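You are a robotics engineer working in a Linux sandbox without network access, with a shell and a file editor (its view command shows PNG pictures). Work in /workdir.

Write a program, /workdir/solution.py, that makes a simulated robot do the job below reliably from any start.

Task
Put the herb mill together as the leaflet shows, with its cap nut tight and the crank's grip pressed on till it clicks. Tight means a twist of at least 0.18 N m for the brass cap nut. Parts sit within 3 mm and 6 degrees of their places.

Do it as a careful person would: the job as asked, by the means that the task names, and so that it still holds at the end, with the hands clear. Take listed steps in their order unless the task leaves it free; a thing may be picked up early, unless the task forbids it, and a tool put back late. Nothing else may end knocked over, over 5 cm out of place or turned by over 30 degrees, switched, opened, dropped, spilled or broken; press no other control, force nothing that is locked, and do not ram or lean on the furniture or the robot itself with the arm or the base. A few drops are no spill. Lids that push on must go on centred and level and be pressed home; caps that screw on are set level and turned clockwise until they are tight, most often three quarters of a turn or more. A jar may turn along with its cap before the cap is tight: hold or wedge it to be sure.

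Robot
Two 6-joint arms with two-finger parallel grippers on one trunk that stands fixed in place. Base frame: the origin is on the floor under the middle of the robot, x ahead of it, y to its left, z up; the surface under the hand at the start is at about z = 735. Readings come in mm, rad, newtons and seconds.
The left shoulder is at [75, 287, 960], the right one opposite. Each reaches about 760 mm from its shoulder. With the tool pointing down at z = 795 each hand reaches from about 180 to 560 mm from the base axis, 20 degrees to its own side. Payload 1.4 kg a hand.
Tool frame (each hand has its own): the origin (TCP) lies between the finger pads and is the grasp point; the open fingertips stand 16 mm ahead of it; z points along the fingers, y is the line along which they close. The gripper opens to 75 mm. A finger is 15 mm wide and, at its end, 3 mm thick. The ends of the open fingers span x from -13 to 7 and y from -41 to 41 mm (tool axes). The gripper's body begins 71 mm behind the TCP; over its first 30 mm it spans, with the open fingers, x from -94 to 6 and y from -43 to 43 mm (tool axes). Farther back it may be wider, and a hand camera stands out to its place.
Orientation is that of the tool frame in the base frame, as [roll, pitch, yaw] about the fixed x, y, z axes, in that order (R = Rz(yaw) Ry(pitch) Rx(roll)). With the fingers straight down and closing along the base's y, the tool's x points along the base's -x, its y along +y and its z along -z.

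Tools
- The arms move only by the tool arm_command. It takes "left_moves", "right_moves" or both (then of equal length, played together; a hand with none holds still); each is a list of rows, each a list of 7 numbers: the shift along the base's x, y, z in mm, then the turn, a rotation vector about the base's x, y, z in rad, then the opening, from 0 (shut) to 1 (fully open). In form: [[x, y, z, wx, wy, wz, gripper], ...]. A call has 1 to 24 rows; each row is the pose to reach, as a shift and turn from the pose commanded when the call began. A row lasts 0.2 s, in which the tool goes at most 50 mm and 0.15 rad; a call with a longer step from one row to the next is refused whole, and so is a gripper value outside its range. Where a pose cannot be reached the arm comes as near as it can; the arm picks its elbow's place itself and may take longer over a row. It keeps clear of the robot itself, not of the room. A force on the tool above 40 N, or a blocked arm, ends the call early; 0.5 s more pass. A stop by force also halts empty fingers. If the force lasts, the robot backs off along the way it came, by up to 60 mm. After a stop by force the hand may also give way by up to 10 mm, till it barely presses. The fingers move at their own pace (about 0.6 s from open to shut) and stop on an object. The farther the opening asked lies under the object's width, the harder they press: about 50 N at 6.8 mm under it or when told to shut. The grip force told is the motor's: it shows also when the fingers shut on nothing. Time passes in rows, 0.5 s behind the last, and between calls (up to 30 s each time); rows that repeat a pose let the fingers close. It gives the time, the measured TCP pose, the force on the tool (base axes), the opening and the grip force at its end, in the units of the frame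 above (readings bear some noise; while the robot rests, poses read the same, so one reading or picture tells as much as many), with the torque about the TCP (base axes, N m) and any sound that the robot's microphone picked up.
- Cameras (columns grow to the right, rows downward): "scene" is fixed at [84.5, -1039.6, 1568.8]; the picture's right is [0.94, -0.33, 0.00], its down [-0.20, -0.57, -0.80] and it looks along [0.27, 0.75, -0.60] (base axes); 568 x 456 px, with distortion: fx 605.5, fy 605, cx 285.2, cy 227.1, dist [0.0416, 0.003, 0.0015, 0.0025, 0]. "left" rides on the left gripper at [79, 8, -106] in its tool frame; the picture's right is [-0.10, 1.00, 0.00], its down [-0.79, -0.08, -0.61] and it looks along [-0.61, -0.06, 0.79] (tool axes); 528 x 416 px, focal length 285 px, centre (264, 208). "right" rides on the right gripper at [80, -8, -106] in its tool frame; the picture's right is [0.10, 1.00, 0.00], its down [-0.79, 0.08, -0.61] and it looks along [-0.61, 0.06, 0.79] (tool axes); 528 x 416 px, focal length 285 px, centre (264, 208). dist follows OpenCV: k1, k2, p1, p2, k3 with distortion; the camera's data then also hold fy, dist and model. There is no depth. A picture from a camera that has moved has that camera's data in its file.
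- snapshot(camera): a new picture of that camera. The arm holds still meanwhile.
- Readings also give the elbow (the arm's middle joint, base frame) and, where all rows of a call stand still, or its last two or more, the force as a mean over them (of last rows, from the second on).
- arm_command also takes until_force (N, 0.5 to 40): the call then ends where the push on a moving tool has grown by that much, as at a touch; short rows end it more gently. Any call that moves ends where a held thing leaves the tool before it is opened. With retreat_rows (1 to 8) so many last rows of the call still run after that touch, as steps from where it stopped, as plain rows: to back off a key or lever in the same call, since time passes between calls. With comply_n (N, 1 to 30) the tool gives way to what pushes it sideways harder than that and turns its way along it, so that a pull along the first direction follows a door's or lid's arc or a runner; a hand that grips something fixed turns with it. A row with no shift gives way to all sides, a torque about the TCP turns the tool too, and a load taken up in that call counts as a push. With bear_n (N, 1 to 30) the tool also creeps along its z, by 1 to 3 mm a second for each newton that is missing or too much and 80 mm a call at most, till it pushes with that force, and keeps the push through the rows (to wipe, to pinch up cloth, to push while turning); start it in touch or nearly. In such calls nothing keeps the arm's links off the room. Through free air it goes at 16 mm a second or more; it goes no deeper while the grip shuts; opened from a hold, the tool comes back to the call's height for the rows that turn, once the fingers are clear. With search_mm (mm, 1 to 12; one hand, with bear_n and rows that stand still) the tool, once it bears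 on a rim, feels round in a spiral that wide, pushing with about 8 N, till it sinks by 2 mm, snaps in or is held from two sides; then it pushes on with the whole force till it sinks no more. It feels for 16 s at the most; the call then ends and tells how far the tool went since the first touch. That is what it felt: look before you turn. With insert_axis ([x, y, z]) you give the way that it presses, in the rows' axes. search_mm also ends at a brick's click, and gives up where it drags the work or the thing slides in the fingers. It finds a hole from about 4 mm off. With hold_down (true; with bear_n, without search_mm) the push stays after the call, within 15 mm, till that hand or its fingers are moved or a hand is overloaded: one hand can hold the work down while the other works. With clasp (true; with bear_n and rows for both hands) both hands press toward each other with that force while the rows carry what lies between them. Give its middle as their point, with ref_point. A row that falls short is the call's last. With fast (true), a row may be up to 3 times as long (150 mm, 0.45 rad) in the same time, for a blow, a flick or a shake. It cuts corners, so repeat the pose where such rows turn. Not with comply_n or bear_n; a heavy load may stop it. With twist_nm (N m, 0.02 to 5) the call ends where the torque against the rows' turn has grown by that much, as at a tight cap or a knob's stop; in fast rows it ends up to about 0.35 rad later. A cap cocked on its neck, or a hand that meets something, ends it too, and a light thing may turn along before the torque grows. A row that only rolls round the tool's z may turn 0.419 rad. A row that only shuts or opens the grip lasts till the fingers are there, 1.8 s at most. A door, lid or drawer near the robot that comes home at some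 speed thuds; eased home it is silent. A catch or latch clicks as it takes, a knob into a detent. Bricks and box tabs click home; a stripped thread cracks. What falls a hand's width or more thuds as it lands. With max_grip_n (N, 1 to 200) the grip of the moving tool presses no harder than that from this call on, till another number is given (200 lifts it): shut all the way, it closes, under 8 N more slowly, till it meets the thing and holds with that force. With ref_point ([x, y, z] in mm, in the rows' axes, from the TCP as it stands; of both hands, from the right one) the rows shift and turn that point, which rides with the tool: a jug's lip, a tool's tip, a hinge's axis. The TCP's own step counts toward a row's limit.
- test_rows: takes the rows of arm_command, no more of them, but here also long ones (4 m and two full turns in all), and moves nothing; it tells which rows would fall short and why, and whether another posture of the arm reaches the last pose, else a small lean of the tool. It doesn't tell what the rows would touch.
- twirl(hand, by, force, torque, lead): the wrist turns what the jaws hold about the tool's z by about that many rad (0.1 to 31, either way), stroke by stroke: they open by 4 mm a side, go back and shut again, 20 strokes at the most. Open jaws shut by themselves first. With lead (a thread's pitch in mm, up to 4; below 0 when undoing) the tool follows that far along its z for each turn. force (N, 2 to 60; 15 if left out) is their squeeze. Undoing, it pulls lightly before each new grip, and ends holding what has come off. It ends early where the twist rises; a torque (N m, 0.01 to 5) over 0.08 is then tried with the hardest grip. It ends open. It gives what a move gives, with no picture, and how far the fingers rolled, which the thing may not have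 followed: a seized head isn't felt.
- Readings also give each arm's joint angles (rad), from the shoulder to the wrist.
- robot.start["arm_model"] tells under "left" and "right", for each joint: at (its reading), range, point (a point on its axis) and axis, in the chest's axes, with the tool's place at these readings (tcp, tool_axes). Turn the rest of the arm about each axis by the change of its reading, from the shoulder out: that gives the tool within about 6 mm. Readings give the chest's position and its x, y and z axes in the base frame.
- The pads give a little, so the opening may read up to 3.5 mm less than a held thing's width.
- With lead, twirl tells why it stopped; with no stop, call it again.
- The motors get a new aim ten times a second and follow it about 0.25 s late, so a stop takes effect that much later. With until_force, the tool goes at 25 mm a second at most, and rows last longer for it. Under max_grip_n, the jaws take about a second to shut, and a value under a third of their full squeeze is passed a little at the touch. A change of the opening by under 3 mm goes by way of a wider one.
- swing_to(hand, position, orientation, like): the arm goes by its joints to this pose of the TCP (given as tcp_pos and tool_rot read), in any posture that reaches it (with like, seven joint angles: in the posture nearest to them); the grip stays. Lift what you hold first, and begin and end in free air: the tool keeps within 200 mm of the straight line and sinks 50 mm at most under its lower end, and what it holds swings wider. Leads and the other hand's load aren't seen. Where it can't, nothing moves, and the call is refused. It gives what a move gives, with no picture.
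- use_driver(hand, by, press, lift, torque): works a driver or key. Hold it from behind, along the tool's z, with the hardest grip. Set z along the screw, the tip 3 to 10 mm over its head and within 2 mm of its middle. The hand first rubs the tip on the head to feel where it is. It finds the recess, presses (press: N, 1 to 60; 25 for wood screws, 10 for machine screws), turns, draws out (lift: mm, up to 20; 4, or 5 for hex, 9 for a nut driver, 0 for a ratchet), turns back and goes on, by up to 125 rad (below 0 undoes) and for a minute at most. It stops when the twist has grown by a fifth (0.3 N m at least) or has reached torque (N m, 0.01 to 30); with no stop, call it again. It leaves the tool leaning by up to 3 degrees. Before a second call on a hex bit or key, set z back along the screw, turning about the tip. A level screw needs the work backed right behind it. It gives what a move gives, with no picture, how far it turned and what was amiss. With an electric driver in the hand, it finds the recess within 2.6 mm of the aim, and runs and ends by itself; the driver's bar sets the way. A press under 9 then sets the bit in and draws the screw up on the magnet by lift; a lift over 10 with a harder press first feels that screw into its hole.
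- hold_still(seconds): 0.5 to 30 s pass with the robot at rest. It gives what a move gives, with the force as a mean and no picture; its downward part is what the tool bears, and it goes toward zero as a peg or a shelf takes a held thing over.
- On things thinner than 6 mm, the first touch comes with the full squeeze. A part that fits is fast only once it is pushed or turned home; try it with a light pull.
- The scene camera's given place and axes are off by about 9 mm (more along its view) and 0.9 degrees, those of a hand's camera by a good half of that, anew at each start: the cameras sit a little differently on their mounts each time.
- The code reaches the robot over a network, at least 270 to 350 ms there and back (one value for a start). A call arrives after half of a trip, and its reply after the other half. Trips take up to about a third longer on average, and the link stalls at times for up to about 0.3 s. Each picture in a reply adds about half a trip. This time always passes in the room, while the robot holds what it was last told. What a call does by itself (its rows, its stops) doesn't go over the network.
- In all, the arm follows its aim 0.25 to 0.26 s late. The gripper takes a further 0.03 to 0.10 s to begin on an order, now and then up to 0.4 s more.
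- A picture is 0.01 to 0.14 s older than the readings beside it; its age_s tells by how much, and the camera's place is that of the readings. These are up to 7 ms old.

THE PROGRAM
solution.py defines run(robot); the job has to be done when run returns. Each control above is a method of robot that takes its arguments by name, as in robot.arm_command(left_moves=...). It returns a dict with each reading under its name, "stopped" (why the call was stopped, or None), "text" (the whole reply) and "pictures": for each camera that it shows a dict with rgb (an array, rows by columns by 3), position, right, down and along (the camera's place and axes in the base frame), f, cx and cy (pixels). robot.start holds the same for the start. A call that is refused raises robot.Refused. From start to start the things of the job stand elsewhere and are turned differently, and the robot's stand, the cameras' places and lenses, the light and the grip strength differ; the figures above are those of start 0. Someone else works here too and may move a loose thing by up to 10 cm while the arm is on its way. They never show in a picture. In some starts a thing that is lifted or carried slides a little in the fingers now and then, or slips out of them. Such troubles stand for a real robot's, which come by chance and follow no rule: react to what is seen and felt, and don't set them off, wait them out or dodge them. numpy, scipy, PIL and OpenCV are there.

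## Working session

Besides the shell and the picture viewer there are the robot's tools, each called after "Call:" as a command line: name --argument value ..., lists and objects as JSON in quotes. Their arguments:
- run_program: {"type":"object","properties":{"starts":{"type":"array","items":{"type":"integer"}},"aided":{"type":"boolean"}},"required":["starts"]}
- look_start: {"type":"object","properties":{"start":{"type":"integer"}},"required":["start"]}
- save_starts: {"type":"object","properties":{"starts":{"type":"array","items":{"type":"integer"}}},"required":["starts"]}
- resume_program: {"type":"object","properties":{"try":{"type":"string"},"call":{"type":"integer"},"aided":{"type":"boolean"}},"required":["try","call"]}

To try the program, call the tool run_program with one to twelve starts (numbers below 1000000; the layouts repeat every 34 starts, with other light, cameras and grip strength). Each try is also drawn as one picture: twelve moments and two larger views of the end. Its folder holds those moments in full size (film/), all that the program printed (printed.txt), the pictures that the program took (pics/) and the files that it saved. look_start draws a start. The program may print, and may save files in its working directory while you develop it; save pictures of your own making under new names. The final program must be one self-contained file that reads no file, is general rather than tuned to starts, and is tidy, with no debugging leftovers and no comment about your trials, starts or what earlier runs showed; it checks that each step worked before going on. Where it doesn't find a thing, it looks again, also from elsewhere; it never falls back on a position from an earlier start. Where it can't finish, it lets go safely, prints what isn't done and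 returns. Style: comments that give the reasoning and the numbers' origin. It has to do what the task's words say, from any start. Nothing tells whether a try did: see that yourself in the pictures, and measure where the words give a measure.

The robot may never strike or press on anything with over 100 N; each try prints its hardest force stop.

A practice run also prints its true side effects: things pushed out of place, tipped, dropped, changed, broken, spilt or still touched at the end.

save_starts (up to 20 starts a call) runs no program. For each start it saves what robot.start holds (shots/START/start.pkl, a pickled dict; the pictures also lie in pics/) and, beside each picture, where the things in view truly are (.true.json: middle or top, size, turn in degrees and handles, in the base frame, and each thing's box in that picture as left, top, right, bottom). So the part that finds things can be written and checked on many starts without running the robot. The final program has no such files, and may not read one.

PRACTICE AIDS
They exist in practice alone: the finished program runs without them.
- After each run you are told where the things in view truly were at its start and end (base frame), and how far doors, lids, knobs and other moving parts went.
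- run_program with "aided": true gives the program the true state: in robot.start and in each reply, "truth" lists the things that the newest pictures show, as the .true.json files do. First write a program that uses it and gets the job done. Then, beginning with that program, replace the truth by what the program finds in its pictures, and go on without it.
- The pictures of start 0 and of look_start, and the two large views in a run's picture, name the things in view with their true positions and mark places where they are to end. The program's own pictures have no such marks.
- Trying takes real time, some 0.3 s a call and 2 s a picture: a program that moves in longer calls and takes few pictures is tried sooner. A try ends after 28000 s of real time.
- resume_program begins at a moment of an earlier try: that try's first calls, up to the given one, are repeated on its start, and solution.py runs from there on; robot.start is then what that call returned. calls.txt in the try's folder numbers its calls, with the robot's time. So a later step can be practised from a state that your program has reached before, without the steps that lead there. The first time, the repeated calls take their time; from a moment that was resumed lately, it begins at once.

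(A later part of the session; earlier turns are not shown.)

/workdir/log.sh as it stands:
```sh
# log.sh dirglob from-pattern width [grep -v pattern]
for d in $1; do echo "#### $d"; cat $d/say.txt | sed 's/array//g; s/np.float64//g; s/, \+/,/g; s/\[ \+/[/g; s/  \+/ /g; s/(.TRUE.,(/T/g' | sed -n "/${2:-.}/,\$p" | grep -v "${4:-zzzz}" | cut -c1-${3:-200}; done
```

View /workdir/v/a.png

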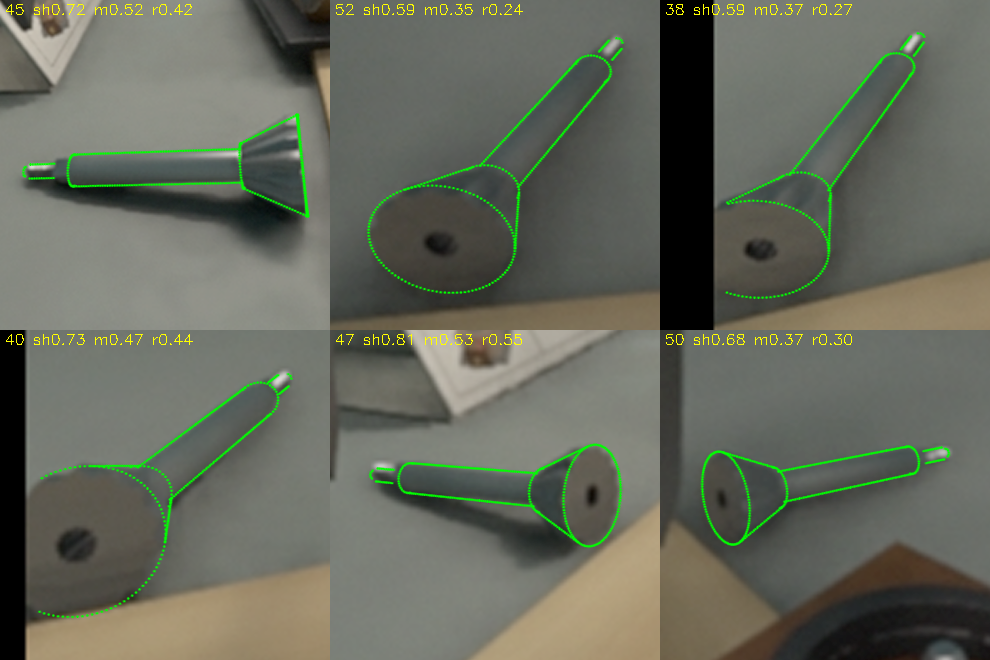

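```bash
cd /workdir; for s in 37 58 60 55 44; do echo "### $s"; sh log.sh runs/043_start$s 'tight?' 700 'crept\|found off\|aim\|took\|lifted\|seen\| box (\|pushed\|STEP' | sed 's/(((/(/g; s/(((/(/g; s/[][]//g' | awk '{ if ($0 ~ /END/) print; else print substr($0,1,170)}' | grep -v "^####\|catch box right\|!!"; done
```

```text
### 37
928 2560/220 tight? 0.57,0.33,0.4 0 {'body': 85,'rank': 90} -0.1 0.4 0.7 -0.2 1.2 -0.  T1.4,0. ,0.2),79.0,1) T34.1,-3.1,1.5),-5.0,1)
930 2564/222 sits? brass cap nut 0.80 -0.16 -0.5 0.3 -0.2 -2.1 2.5 0.  T1.4,0. ,0.2),79.0,1)
930 2565/223 == crank grip right lean 20 final True 3.12 342.5 40. 913.4
975 2659/238 pressed -0.3 -1.5 -1.3 0.4 -0.9 -0.  0.4 -0.9 6.  {'body': 84,'rank': 76,'grip': 89} T69.6,-6.1,0.6),-178.0,1)
984 2696/244 sits? crank grip 1.00 1.03 0.1 -1.8 1. -0.4 0.6 -0.  T70.3,-6.7,0.6),-178.0,2)
984 2696/244 snapped? True
1005 2740/252 == catch box left lean 30 final True 3.61 321.3 156.8 758.2
1046 2876/275 sits? catch box 0.64 -1.32 -0.3 1.3 -0.6 2.1 -0.3 -0.  T-0.8,-78.6,-0.8),-1.0,4)
1046 2876/276 push 1.76 (120,10,-50),(120,10,-50)
1062 2936/282 sits? catch box 0.72 1.53 -0.5 -1.5 0.2 -1. 0.7 0.  T0.1,-21.9,-0.8),0.0,0)
1064 2943/282 END ('creen',((0.,0.,0.),-62.0,0)) (' burr',((0. ,0. ,-0.2),-3.0,0)) (' burr',((1.4,0. ,0.7),-9.0,2)) ('opper',((0.7,-0.7,-0. ),110.0,0)) ('r lid',((1.4,0. ,-0.2),-31.0,0)) ('pacer',((1.4,0. ,0.2),148.0,0)) ('crank',((35.5,-3. ,0.5),-5.0,2)) ('p nut',((2.8,0.1,0.2),79.0,2)) (' grip',((70.3,-6.7,0.6),-178.0,2)) ('h box',((0.1,-21.9,-0.8),0.0,0))
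### 58
802 2021/193 tight? 0.74,0.67,0.6 0 {'body': 84,'rank': 89} -0.7 -0.4 1. -1.6 -0.6 0.  T1.5,1.4,0.2),-176.0,1) T34.6,-3.3,1.5),-8.0,1)
804 2026/196 sits? brass cap nut 0.76 -0.49 0.7 1.4 -0.5 -0.6 3. 0.  T1.5,1.4,0.2),-176.0,1)
804 2027/197 == crank grip right lean -20 final True 3.92 339.5 108.8 914.6
845 2118/207 pressed 0.4 -0.6 18.7 -0.6 2.3 0.  0.3 5. 4.  {'body': 99,'rank': 93} T74.2,-3.3,17.6),-58.0,6)
874 2189/213 pressed -0.1 -2. 18.8 -0.6 1.8 0.  0.8 5.3 4.6 {'body': 99,'rank': 92} T74.3,-0.5,16.6),-56.0,8)
910 2270/221 pressed 1.5 -2.6 19.7 -1.4 0.4 0.  1.8 3.2 4.7 {'body': 99,'rank': 96} T74.2,-3.3,16.6),-57.0,12)
919 2300/226 pressed -1. -2. 18.9 -1.2 1.5 0.  0.3 1.8 8.1 {'body': 99,'rank': 97} T75.7,0.9,15.6),-57.0,12)
939 2355/232 pressed 0.8 -4.4 19.4 1. 1.6 0.  -0.6 2.4 5.8 {'body': 98,'rank': 93} T74.9,-4. ,15.6),-58.0,9)
952 2396/236 pressed -0.1 -1.8 19.4 -0.5 0.8 0.  -0.6 2. 7.4 {'body': 99,'rank': 97} T76.3,-2.7,15.6),-58.0,12)
968 2444/242 pressed -3.3 -0.6 18.9 -1.1 -1.6 -0.  -1.1 -2.8 3.6 {'body': 100,'rank': 96} T77.1,-2. ,15.6),-59.0,12)
975 2471/245 pressed 2.1 -2.8 19. -2.2 1. 0.  -0.1 5.2 4.7 {'body': 98,'rank': 97} T74.8,-6.9,15.6),-60.0,12)
975 2471/245 TROUBLE the crank grip does not go down to its seat 
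994 2516/248 == crank grip right lean -10 final True 1.76 335.6 109.4 913.7
1027 2594/258 pressed -0.7 2.3 -0. 0.2 -1.6 -0.  4.9 4.4 2.8 {'body': 85,'rank': 87,'grip': 80} T71.1,-11.7,-0.4),-148.0,3)
1036 2632/264 sits? crank grip 0.63 -1.63 -1.2 1.2 -1.6 -1.8 -1.9 -0.  T71.2,-8.9,-0.4),-147.0,2)
1036 2632/264 snapped? True
1056 2679/272 == catch box left lean 30 final True 4.52 317.4 226.7 760.8
1093 2817/295 sits? catch box 0.62 1.34 -0.2 -1.3 1.7 0.1 1.4 0.  T0.1,-79.2,-0.8),2.0,4)
1093 2817/296 push 1.92 (120,0,-50),(120,10,-50)
1109 2895/302 sits? catch box 0.83 1.42 0.3 -1.4 1.2 -0.5 0.8 0.  T-0.1,-21.9,-0.8),1.0,0)
1111 2902/302 END ('creen',((1.4,-0. ,0. ),176.0,0)) (' burr',((0.7,0.7,-0.2),-2.0,0)) (' burr',((0.7,-0.7,0.7),85.0,0)) ('opper',((0.7,0.7,-0. ),-30.0,0)) ('r lid',((2.1,0.6,-0.2),130.0,0)) ('pacer',((2.1,0.6,0.2),-50.0,0)) ('crank',((35.2,-4.1,0.5),-8.0,2)) ('p nut',((3.6,0.6,0.2),-176.0,2)) (' grip',((71.2,-8.9,-0.4),-147.0,2)) ('h box',((-0.1,-21.9,-0.8),1.0,0))
### 60
749 2054/204 tight? 0.55,0.6,0.56 0 {'body': 83,'rank': 74} -0.3 0.1 0.7 -0.1 -1.3 0.  T3.2,1.6,0.2),143.0,2) T35.3,-0.8,0.5),-5.0,2)
751 2060/206 sits? brass cap nut 0.78 -0.23 0.7 0.8 -0.2 -2.4 4.1 -0.  T3.2,1.6,0.2),143.0,2)
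751 2061/208 == crank grip left lean 30 final True 3.34 327.1 150.8 914.3
811 2192/227 pressed 0. -2.4 0.5 -0.3 -2. -0.  1.9 -1.2 2.2 {'body': 88,'rank': 93,'grip': 95} T71.6,-2.1,-0.4),110.0,2)
820 2223/233 sits? crank grip 0.91 1.13 0.2 0.1 1.1 -1. 0.1 0.  T71.1,-2.9,-0.4),110.0,2)
820 2223/233 snapped? True
842 2269/240 == catch box left lean 30 final True 3.19 340.7 269.7 756.4
884 2405/264 sits? catch box 0.74 -0.37 -0.9 0.4 0.4 1.1 0.3 -0.  T-0.7,-79.3,-0.8),1.0,4)
884 2406/264 push 1.00 (90,50,-10),(90,50,-10)
900 2461/271 sits? catch box 0.85 1.02 -0.1 -1. 1.4 -0.8 0.3 0.  T0.5,-21.1,-0.8),0.0,0)
902 2467/271 END ('creen',((0.,0.,0.),107.0,0)) (' burr',((0.5,0.9,-0.2),-1.0,0)) (' burr',((2.2,-0.1,0.7),-14.0,2)) ('opper',((1.9,1.2,-0. ),-1.0,0)) ('r lid',((2.7,0.7,-0.2),-8.0,0)) ('pacer',((2.7,0.7,0.2),-44.0,0)) ('crank',((37.1,-1.8,0.5),-4.0,2)) ('p nut',((4.1,1.1,0.2),145.0,2)) (' grip',((72.8,-3.9,-0.4),110.0,2)) ('h box',((0.5,-21.1,-0.8),0.0,0))
### 55
932 2526/233 tight? 0.84,0.74,0.67 0 {'body': 94,'rank': 95} -0. -0.5 1.2 0.6 0.7 0.  T4.1,1. ,0.2),4.0,2) T36.1,-2.5,0.5),-5.0,2)
934 2532/236 sits? brass cap nut 0.84 -0.04 -0.8 0.2 -0. -2.2 -1.4 0.  T4.1,1. ,0.2),4.0,2)
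934 2533/237 == crank grip right lean 40 final True 5.70 366.2 168.2 911.8
940 2542/237 TROUBLE the crank grip is not where it was 
953 2557/240 == crank grip right lean 40 final True 5.70 366.2 168.2 911.8
998 2653/253 pressed 0.3 -2.2 0.3 0.2 0.5 0.  -2.4 -4.2 2.3 {'body': 92,'rank': 89} T73.1,-5.6,-1.4),60.0,4)
1007 2684/259 sits? crank grip 0.83 1.47 1.7 -0.4 1.5 1.2 0.7 0.  T71.8,-5.9,-0.4),61.0,3)
1007 2684/259 snapped? True
1030 2732/268 == catch box left lean 40 final True 4.00 383.1 287.1 755.8
1073 2863/291 sits? catch box 0.63 -0.89 0.7 0.9 -0.3 1.2 0.5 0.  T1.7,-76.5,-0.8),3.0,4)
1073 2863/292 push 1.75 (150,10,-20),(150,10,-30)
1089 2918/297 sits? catch box 0.86 1.08 0.9 -1.1 0.9 -2. 0. 0.  T0.6,-21.6,-0.8),0.0,0)
1091 2926/298 END ('creen',((0.,0.,0.),-5.0,0)) (' burr',((0. ,0. ,-0.2),-1.0,0)) (' burr',((1.4,0.3,0.7),-98.0,3)) ('opper',((1.4,0.3,-0. ),134.0,0)) ('r lid',((1.9,1.2,-0.2),144.0,0)) ('pacer',((2.8,0.6,0.2),75.0,0)) ('crank',((36.1,-2.5,0.5),-6.0,3)) ('p nut',((4.1,1. ,0.2),3.0,3)) (' grip',((71.2,-6.8,-0.4),60.0,3)) ('h box',((0.6,-21.6,-0.8),0.0,0))
### 44
813 2102/199 tight? 0.7,0.76,0.81 0 {'body': 100,'rank': 85} -0.1 -0.8 1.5 -0.9 -0.9 -0.  T2.1,0.7,0.2),97.0,1) T34.6,-2.7,1.5),-5.0,1)
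815 2108/203 sits? brass cap nut 0.88 -0.40 -0.8 0.3 -0.4 0.6 2.4 0.  T2.1,0.7,0.2),97.0,1)
815 2109/204 == crank grip right lean -20 final True 3.99 355.8 77.5 914.2
858 2210/216 pressed -1.3 -2.3 0.6 -0.3 -0.2 0.  6.1 4.8 7.7 {'body': 92,'rank': 97,'grip': 89} T70.6,-6.9,0.6),34.0,2)
867 2243/221 sits? crank grip 0.71 -0.46 -1.5 -0.7 -0.5 0.6 -0.3 0.  T70.6,-5.5,0.6),35.0,2)
867 2243/221 snapped? True
891 2293/229 == catch box left lean 30 final True 3.98 334.4 196.2 758.4
934 2425/251 sits? catch box 0.70 0.58 -0. -0.6 0.6 0.6 0.8 0.  T1.4,-79.2,-0.8),2.0,4)
934 2426/252 push 1.17 (120,10,-50),(120,10,-50)
950 2491/258 sits? catch box 0.82 0.87 1. -0.9 1.3 1. 0.1 -0.  T0.3,-24.8,-0.8),2.0,0)
952 2497/258 END ('creen',((-0.7,-0.7,0. ),-78.0,0)) (' burr',((0. ,0. ,-0.2),0.0,0)) (' burr',((1.4,-0. ,0.7),-100.0,2)) ('opper',((0.,0.,-0.),40.0,0)) ('r lid',((1.4,-0. ,-0.2),-3.0,0)) ('pacer',((1.4,-0. ,0.2),-139.0,0)) ('crank',((35.3,-3.4,0.5),-5.0,2)) ('p nut',((2.8,-0. ,0.2),97.0,2)) (' grip',((69.9,-6.2,0.6),35.0,2)) ('h box',((0.3,-24.8,-0.8),2.0,0))
```

```bash
cd /workdir && wc -l src/*.py && cat mk.py ed.py e18.py dev_head.py && ls runs | tail -20
```

```text
   117 src/a_geom.py
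   181 src/b_shape.py
   278 src/c_arm.py
   151 src/d_parts.py
   194 src/e_view.py
    90 src/f_calib.py
   154 src/g_room.py
   221 src/g_sight.py
   132 src/h_plan.py
   177 src/h_scout.py
   180 src/i_hands.py
   304 src/j_stack.py
   241 src/k_nut.py
   158 src/m_job.py
  2578 total
import sys,glob,pickle,base64
src=''.join(open(f).read() for f in sorted(glob.glob('/workdir/src/*.py')))+open('/workdir/dev_head.py').read()
st='STATE = None\n'
if len(sys.argv)>2:
    d=sorted(glob.glob(sys.argv[2]))[-1]; S=pickle.load(open(d+'/notes.pkl','rb'))[1][sys.argv[3]]; L=pickle.load(open(d+'/log.pkl','rb'))
    last=[r for n,k,r in L[:S['call']+1] if 'left_opening' in r][-1]
    S['start']={**last,'pictures':{h:{k:v for k,v in p.items() if k!='rgb'} for h,p in L[0][2]['pictures'].items()}}
    S['call']+=S.get('offset',0)
    st=f'import base64\nSTATE = pickle.loads(base64.b64decode({base64.b64encode(pickle.dumps(S))!r}))\n'; print(d,'call',S['call'])
open('/workdir/solution.py','w').write(src+st+open(sys.argv[1]).read())
compile(open('/workdir/solution.py').read(),'s','exec')
def sub(f,a,b):
    f='/workdir/src/'+f+'.py' if not f.endswith('.py') else f
    s=open(f).read(); assert s.count(a)==1,(f,s.count(a),a[:60]); open(f,'w').write(s.replace(a,b))
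def between(f,a,z,b):
    f='/workdir/src/'+f+'.py' if not f.endswith('.py') else f
    s=open(f).read(); assert s.count(a)==1,(f,s.count(a),a[:60]); i=s.index(a); j=s.index(z,i) if z else len(s); open(f,'w').write(s[:i]+b+s[j:])
def run(robot):
    robot=Tap(robot); W=Job(robot)
    try:
        for name,action in W.steps():
            robot.keep(name,W); say('STEP',name)
            try: action()
            except Trouble as e:
                say('GAVE UP',name,e); W.clear_hands()
                if NUT not in W.mounted: break
        robot.keep('end',W)
        for a in W.arms: W.park(a)
        say('END',*[(P.name[-5:],true_miss(P)[1:]) for P in PARTS] if TAP.truth else [])
    except Exception: say('Error',traceback.format_exc()[-900:])
    robot.save()


import pickle, time, traceback
np.set_printoptions(precision=1, suppress=True, linewidth=200)
KNOWN = {'t', 'text', 'stopped', 'pictures', 'truth', 'taken'}
class Tap:
    def __init__(s, robot):
        global TAP
        TAP = s; s.t0 = time.time(); s.r = robot; s.start = STATE['start'] if STATE else robot.start; s.Refused = robot.Refused; s.log = [('start', {}, s.start)]
        s.truth = {t['name']: t for t in robot.start.get('truth', [])}; s.notes = []; s.lines = []; s.states = {}
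    def __getattr__(s, name):
        def call(**k):
            try: r = getattr(s.r, name)(**k)
            except s.Refused as e:
                s.log.append((name, k, {'refused': str(e)})); say('REFUSED', name, e); raise
            s.log.append((name, k, {**r, 'pictures': {h: {**p, 'rgb': None, 'png': cv2.imencode('.png', np.asarray(p['rgb']))[1]} for h, p in r.get('pictures', {}).items() if name == 'snapshot'}}))
            for t in r.get('truth', []): s.truth[t['name']] = t
            if len(s.log) % 200 == 0: s.flush()
            odd = [f'{a}: {b}' for a, b in r.items() if a not in KNOWN and not a.startswith(('left_', 'right_', 'chest', 'stops so', 'hardest')) and 'joints allow' not in a]
            if name != 'test_rows' and (r.get('stopped') or odd): say('  !!', name, r.get('stopped'), odd)
            return r
        return call
    done = 0
    def flush(s):
        pickle.dump(s.log[s.done:], open(f'log{s.done:05d}.pkl', 'wb')); s.log[s.done:] = [None] * (len(s.log) - s.done); s.done = len(s.log)
    def save(s):
        s.flush(); pickle.dump((s.notes, s.states), open('notes.pkl', 'wb'))
        open('say.txt', 'w').write('\n'.join(s.lines) + '\n')
    def keep(s, key, W):
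        s.states[key] = dict(call=len(s.log) - 1, offset=STATE['call'] if STATE else 0, arms=[{k: (v.name if isinstance(v, Part) else v) for k, v in vars(a).items() if k not in ('robot', 'reply')} for a in W.arms],
            things={p.name: t.pose for p, t in W.things.items()}, mounted=[p.name for p in W.mounted], truth=dict(s.truth))
    def restore(s, W, st):
        N = {p.name: p for p in globals().values() if isinstance(p, Part)}
        for a, d in zip(W.arms, st['arms']): vars(a).update(d); a.held = N.get(a.held); a.read(s.start)
        for n, T in st['things'].items(): W.things[N[n]] = Thing(N[n], T)
        W.mounted = [N[n] for n in st['mounted']]; s.truth = {**st['truth'], **s.truth}
def say(*a):
    TAP.lines.append(f"[{len(TAP.log) - 1} {time.time() - TAP.t0:.0f}/{time.process_time():.0f}] " + ' '.join(f'{x:.2f}' if isinstance(x, float) else str(x) for x in a))
def note(kind, view, part, T, fit):
    TAP.notes.append(dict(i=len(TAP.log) - 1, hand=view.arm.hand, part=part.name, T=T, pose=fit.pose, share=fit.share, length=fit.length, weight=fit.weight,
        camera=view.camera, tool=view.tool, errors=view.arm.errors, motor=view.motor, held=view.arm.held is part, mount=view.arm.mount, blockers=[([p.name for p in globals().values() if isinstance(p, Part) and p.shape is sh][0], B) for sh, B in view.blockers]))
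D6=np.array([1,1,1,57.3,57.3,57.3])
def tpose(t,P): return at(*t['centre'],t['yaw'])@pose(-P.middle)
def true_miss(P):
    if not TAP.truth: return ''
    t,m=TAP.truth[P.name],TAP.truth['mill body']; return 'TRUE',apply(turned(2,-m['yaw']),np.array(t['centre'])-m['centre'])+[0,0,MILL.middle[2]-P.middle[2]-P.seat],wrap(t['yaw']-m['yaw']),t['tilt']

def true_place(P):
    t=TAP.truth.get(P.name); return ('TRUE',t['centre'],t['yaw'],t['tilt']) if t else ''
040_start22
040_start5
040_start7
041_start14
041_start18
041_start8
042_start0
042_start13
042_start14
042_start18
042_start3
042_start7
043_start37
043_start44
043_start52
043_start55
043_start58
043_start60
043_start65
043_start66
```

```bash
cd /workdir && cat src/h_plan.py src/m_job.py
```

```text
# ---------------------------------------------------------------------------
# Planning: which arm holds a part in which way, and where it changes its hold if no
# single hold suits both ends.
# ---------------------------------------------------------------------------

def way_out(tool):
    """Upward, within the plane of the fingers."""
    closing = tool[..., :3, 1]
    return unit(UP - closing * closing[..., 2:])


def park_of(arm):
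    return inverse(arm.base, tool_at((200, 1.03 * arm.base[1], 1000)))


def open_for(grip):
    return min(75.0, grip.width + 16)


def pose_costs(room, arm, stations, opening, snug=(), load=None):
    """How awkward it is for an arm to pass through tool poses (one stack for each station on
    the way); infinite where it can't. Near a joint's end or another thing it costs more."""
    joints = inverse(arm.base, np.array(stations))
    slack = arm.slack(joints).min(0)
    cost = np.full(slack.shape, np.inf)
    good = slack > 0.07
    if good.any():
        parked = park_of(room.arms[arm is room.arms[0]])
        free = np.min([room.clearance(arm, each[good], opening, load, snug, other=parked) for each in joints], 0)
        cost[good] = np.where(free > 0, 12 * np.maximum(0.3 - slack[good], 0) + 0.3 * np.maximum(12 - free, 0), np.inf)
    return cost


SMALL = 25      # a part under this radius is hidden from a watcher who faces the back of a finger


def hold_costs(room, part, T, rise, picking, snug=()):
    """The cost of each hold [arm, spin, grip] on a part at pose T, with the hand coming down
    from `rise` above. To pick, it also needs a look from farther back."""
    thing = room.things[part]
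    kept, thing.pose = thing.pose, T
    tools = T @ part.spins[:, None] @ np.array([grip.tool for grip in part.grips])
    openings = np.array([open_for(grip) for grip in part.grips])
    costs = np.zeros((2,) + tools.shape[:2])
    for k, arm in enumerate(room.arms):
        for opening in set(openings):
            some = tools[:, openings == opening]
            stations = [some, shifted(some, rise * way_out(some))] + [some @ at(z=-70)] * picking
            costs[k][:, openings == opening] = pose_costs(room, arm, stations, opening, (part, *snug))
        if picking:
            sight = np.linspace(apply(tools, arm.mount[:3, 3]), apply(T, part.balance), 14)[2:-1]
            others = [other for other in room.things if other not in (part, BOARD)]
            costs[k] += 4 * (np.minimum(room.fixed_distance(sight), room.distance(sight, others, 10)).min(0) < 6)
        elif part.radius < SMALL:
            costs[k] += 3 * (tools[..., :3, 1] @ unit((T[:3, 3] - room.arms[1 - k].base) * [1, 1, 0])) ** 2
    thing.pose = kept
    return costs + [grip.cost for grip in part.grips]


def lifts(part):
    """Which grips can lift a part: leaning by over 30 degrees, the wrist gives way under the mill."""
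    return np.array([not part.weight or grip.lean <= 30 for grip in part.grips])


def overlap(part, T=np.eye(4)):
    """How far the hand rises till its fingers are clear of a part."""
    return np.ptp(apply(T, part.shape.cloud)[:, 2]) * 0.6 + 12


def free_spots(room, part, count=6):
    """Level places with room around them, on the board or the table: the handiest for each arm in turn."""
    size = min(part.radius, 85)
    spots = lattice(span(size + 185, 600, 15), span(-440, 440, 20), [0])
    spots[:, 2] = room.ground(spots)
    disc = lattice(*[span(-size - 12, size + 12, 10)] * 2, [0])
    level = np.ptp(room.ground(spots[:, None] + disc[norm(disc) < size + 13]), axis=1) < 1
    others = [other for other in room.things if other not in (part, BOARD)]
    free = np.min([room.distance(spots + UP * z, others, 150) for z in (2, 25, 110)], 0) - size
    for T in room.reserved if part is not MILL else ():
        free = np.minimum(free, norm(spots - T[:3, 3]) - size - 110)
    cost = np.where(level & (free > 8), np.abs(spots[:, 0] - 330) + 4 * np.maximum(50 - free, 0), np.inf)
    found = []
    while len(found) < count and np.isfinite(cost.min()):
        found.append(spots[(cost + 0.5 * np.abs(spots[:, 1] + 50 * (-1) ** len(found))).argmin()])
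        cost[norm(spots - found[-1]) < 100] = np.inf
    return found


def stops_for(room, part):
    """Poses in which a part may be set down on its way: upright, or lying as it lies now."""
    now = pose(turn=room.things[part].pose[:3, :3])
    turns = [turned(2, yaw) for yaw in range(0, 360 // len(part.spins), 30)]
    if tilt_of(now) > 60:
        turns += [turned(2, yaw) @ now for yaw in range(0, 360, 30)]
    return [room.rested(part, pose(spot) @ turn @ pose(-part.middle)) for spot in free_spots(room, part) for turn in turns]


HOP = 7.0       # setting a part down once more costs as much as a very awkward hold


def plan_hop(room, part, goals, rise, snug=(), allowed=True, shun=0.0):
    """The first hop of the cheapest way to bring a part to one of the goal poses. shun: further
    costs of the holds, for those that have failed."""
    now = room.things[part].pose
    start = hold_costs(room, part, now, overlap(part, now), True, snug) + shun
    if np.isinf(start.min()):
        raise Trouble(f"no hand can take the {part.name} where it lies")
    ends = [(T, np.where(allowed, hold_costs(room, part, T, rise, False, snug), np.inf)) for T in goals]
    # A part that leans much is seen least well, so it is first set down level.
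    laying = np.array([cost.min(1) for _, cost in ends])        # [end, arm, grip]
    value, doubt = np.zeros(len(ends)), 100 * (25 < tilt_of(now) < 70)
    if (start.min(1) + laying).min() + doubt > HOP:
        stops = [(T, np.where(lifts(part), hold_costs(room, part, T, overlap(part, T), True), np.inf)) for T in stops_for(room, part)]
        ends += stops
        taking = np.array([cost.min(1) for _, cost in ends])
        laying = np.concatenate([laying, (taking[len(goals):, :, None] + part.tipping).min(-1)])
        value = np.r_[value, np.full(len(stops), np.inf)]
        for _ in range(4):
            value = np.minimum(value, (taking + (laying + value[:, None, None]).min(0)).min((1, 2)) + HOP)
        value[:len(goals)] += doubt
    totals = start.min(1) + laying + value[:, None, None]
    if np.isinf(totals.min()):
        raise Trouble(f"no hand can take the {part.name} from where it lies to where it belongs")
    end, side, k = np.unravel_index(totals.argmin(), totals.shape)
    T, cost = ends[end]
    like = k if end < len(goals) else (cost[side].min(0) + part.tipping[k]).argmin()
    grasp = part.spins[start[side, :, k].argmin()] @ part.grips[k].tool
    to = T @ part.spins[cost[side, :, like].argmin()] @ part.grips[like].tool @ inv(grasp)
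    return SimpleNamespace(arm=room.arms[side], grip=part.grips[k], grasp=grasp, final=end < len(goals), cost=totals.min(),
                           to=to if like == k else shifted(to, -room.height(part, to) * UP))


# ---------------------------------------------------------------------------
# The job.
# ---------------------------------------------------------------------------

class Job(Fitter):
    def crowd(self, T, margin=30):
        """The loose parts near the mill's base if it stood at T."""
        return [part for part in PARTS if part not in self.mounted
                and np.abs(apply(inv(T) @ self.things[part].pose, part.shape.cloud)[:, :2]).max(1).min() < 70 + margin]

    def choose_station(self):
        """Where the mill is put together. Within 395 mm of its base the left hand can turn the nut
        with its fingers down; from 530 mm off, the right one can reach the crank lengthwise. Turned
        by -135 degrees, the mill has its opening toward the left hand, and its crank toward the right."""
        x, y, yaw = lattice(range(340, 461, 10), range(60, 241, 10), span(-150, -120, 7.5)).T
        places = at(x, y, BOARD_TOP, yaw)
        near, far = (norm((places[:, :3, 3] - base)[:, :2]) for base in BASES.values())
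        # The board's peg must be neither under the base nor in the box's way.
        base, lane = lattice(span(-78, 78, 8), span(-78, 78, 8), [0]), lattice(span(-48, 48, 8), span(-160, -80, 8), [0])
        level = self.room.ground(apply(places, 0.65 * base)).min(1) == BOARD_TOP
        level &= self.room.ground(apply(places, np.vstack([base, lane]))).max(1) == BOARD_TOP
        # The hand that brings the box reaches far back toward the robot's stand.
        hand = hand_spheres(70)
        bringing = apply(places @ at(y=-149, z=BOX.seat) @ BOX.grips[0].tool, hand[:, :3])
        cramped = np.maximum(25 - (self.room.fixed_distance(bringing) - hand[:, 3]).min(1), 0)
        cost = (cramped / 7) ** 2 + np.abs(near - 370) / 15 + np.maximum(near - 395, 0) + np.abs(far - 560) / 20 + np.maximum(530 - far, 0) / 3
        cost += np.abs(yaw + 135) / 15 + [3 * len(self.crowd(T)) for T in places]
        say("cramped", cramped[np.where(level, cost, np.inf).argmin()], np.where(level, cost, np.inf).min())
        return places[np.where(level, cost, np.inf).argmin()]

    def clear(self, places, margin=30):
        for part in PARTS:
            if any(part in self.crowd(T, margin) for T in places):
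                self.persist(part, lambda: self.move(part, stops_for(self.room, part)))

    def draw_mill(self):
        """A mill that stands too far off to be lifted is slid nearer, with half its weight on the hand."""
        self.find(MILL)
        T = self.things[MILL].pose
        costs = hold_costs(self.room, MILL, T, 35, True)
        if costs[..., lifts(MILL)].min() < 7:
            return
        ends = [self.room.rested(MILL, shifted(T, by)) for by in lattice((-50, -80, -110), (-50, 0, 50), [0])]
        there = np.array([hold_costs(self.room, MILL, end, 35, True) for end in ends])
        best = np.argmin([cost[..., lifts(MILL)].min() + (cost + costs).min() + 5 * len(self.crowd(end, 12)) + norm(gap(end, T)) / 50
                          for cost, end in zip(there, ends)])
        side, _, k = np.unravel_index((there[best] + costs).argmin(), costs.shape)
        self.room.reserved.append(ends[best])
        self.clear([ends[best]], 12)
        self.room.reserved.pop()
        arm, grip = self.arms[side], MILL.grips[k]
        say("== draw mill", arm.hand, grip.lean, costs[..., lifts(MILL)].min(), gap(ends[best], T))
        if not self.take(MILL, SimpleNamespace(arm=arm, grip=grip, grasp=grip.tool)):
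            raise Trouble("the mill body has moved")
        arm.load /= 2
        arm.line(shifted(arm.tool, gap(ends[best], T)[:3] + 2 * UP), 6, free=False)
        self.let_go(arm, 40)
        self.lost(MILL)

    def carry_mill(self, station):
        """Brings the mill to its station, and makes sure from close by that it stands the right way round."""
        self.draw_mill()
        self.move(MILL, [station])
        self.missing.add(MILL)
        self.identify(self.inspect(self.arms[0], MILL, 2), MILL, False, 40)
        self.find(MILL)
        off = gap(self.things[MILL].pose, station)
        say("mill", off * D6, true_place(MILL))
        if norm(off[:3]) > 25 or norm(off[3:]) > np.radians(12):
            raise Trouble("the mill body does not stand where it should")

    def place_mill(self):
        station = self.choose_station()
        say("station", station[:3, 3], int(yaw_of(station)), [p.name for p in self.crowd(station)])
        self.room.reserved.append(station)
        self.clear([station])
        self.persist(MILL, lambda: self.carry_mill(station))
        self.mounted = [MILL]

    def withdraw(self, arm):
        """Gets a hand clear after a mishap. A part that it still holds is put on the board, unless it
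        is on its guide: pulled up, the nut or the grip would take the whole shaft along."""
        part = arm.held
        if part in STEPS and STEPS[part].parent in self.mounted and norm(self.miss_of(part)[:2]) < 40 + part.radius:
            height = self.height_of(arm)
            if part is BOX:
                arm.line(self.things[MILL].pose @ at(y=-160, z=20) @ inv(arm.hold), 5, free=False)
            elif part in (NUT, GRIP) and height < STEPS[part].gate - 1:
                self.let_go(arm, overlap(part))
            else:
                arm.line(shifted(arm.tool, max(1, STEPS[part].hover - height) * UP), 5, free=False)
        if arm.held:
            self.put_aside(arm)
        elif norm(arm.joints - park_of(arm)) > 0.15:
            back = inverse(arm.base, arm.tool @ at(z=-45)) if arm.tool[2, 2] > -0.55 else raised(arm, arm.joints, 25)
            if not np.isnan(back).any():
                arm.follow(back, 8, free=False)

    def clear_hands(self):
        """Leaves both hands empty and open. If there is no better place, a part is let down where it is."""
        for attempt in range(3):
            for arm in self.arms:
                if arm.adrift:
                    arm.resync()
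                if arm.held:
                    self.things[arm.held].pose = arm.tool @ arm.hold
                if not arm.held or arm.opening < arm.width / 2 + 0.5:
                    arm.held, arm.load = None, 0.0
                    arm.set_grip(min(75, max(arm.opening + 10, 36)))
            with suppress(Trouble):
                for arm in self.arms:
                    if arm.held and attempt == 2:
                        arm.line(shifted(arm.tool, -(self.room.height(arm.held, arm.tool @ arm.hold) + 5) * UP), 5, free=False)
                        self.let_go(arm, overlap(arm.held))
                    self.withdraw(arm)
                return

    def persist(self, part, action):
        """Runs a step, and after a mishap clears up and runs it again, unless the part
        turns out to be in its place after all."""
        for _ in range(6):
            try:
                return action()
            except (Trouble, ValueError) as mishap:     # a picture without edges can make a fit singular
                say("TROUBLE", mishap, "" if isinstance(mishap, Trouble) else traceback.format_exc()[-700:])
                trouble = mishap
            self.clear_hands()
            with suppress(Trouble):
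                if part and self.recheck(part):
                    return
        raise trouble

    def recheck(self, part):
        """Is a part that was last seen at its seat in it? If it isn't seen there at all, it is missing."""
        if part is MILL or STEPS[part].parent not in self.mounted or norm(self.miss_of(part)[:2]) > 40:
            self.lost(part)
            return False
        self.mounted += [part] * (part not in self.mounted)
        try:
            seated = self.is_in(self.overlook(part), part)
        finally:
            self.mounted.remove(part)
        self.mounted += [part] * bool(seated)
        self.missing.discard(part) if self.perched else self.lost(part)
        return seated

    def steps(self):
        """What is to be done, in the leaflet's order."""
        yield "finding the parts", self.explore
        yield "setting up the mill body", self.place_mill
        for part in PARTS:
            action = {CRANK: self.put_crank, GRIP: self.put_grip, BOX: self.put_box}.get(part, partial(self.put_on, part))
            yield f"putting the {part.name} in place", partial(self.persist, part, action)
            if part is NUT:
                yield "tightening the cap nut", partial(self.persist, None, self.tighten)
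            if part is GRIP:
                yield "pressing the grip on", partial(self.persist, None, self.snap_grip)
        yield "pushing the catch box home", partial(self.persist, None, self.push_box)
```

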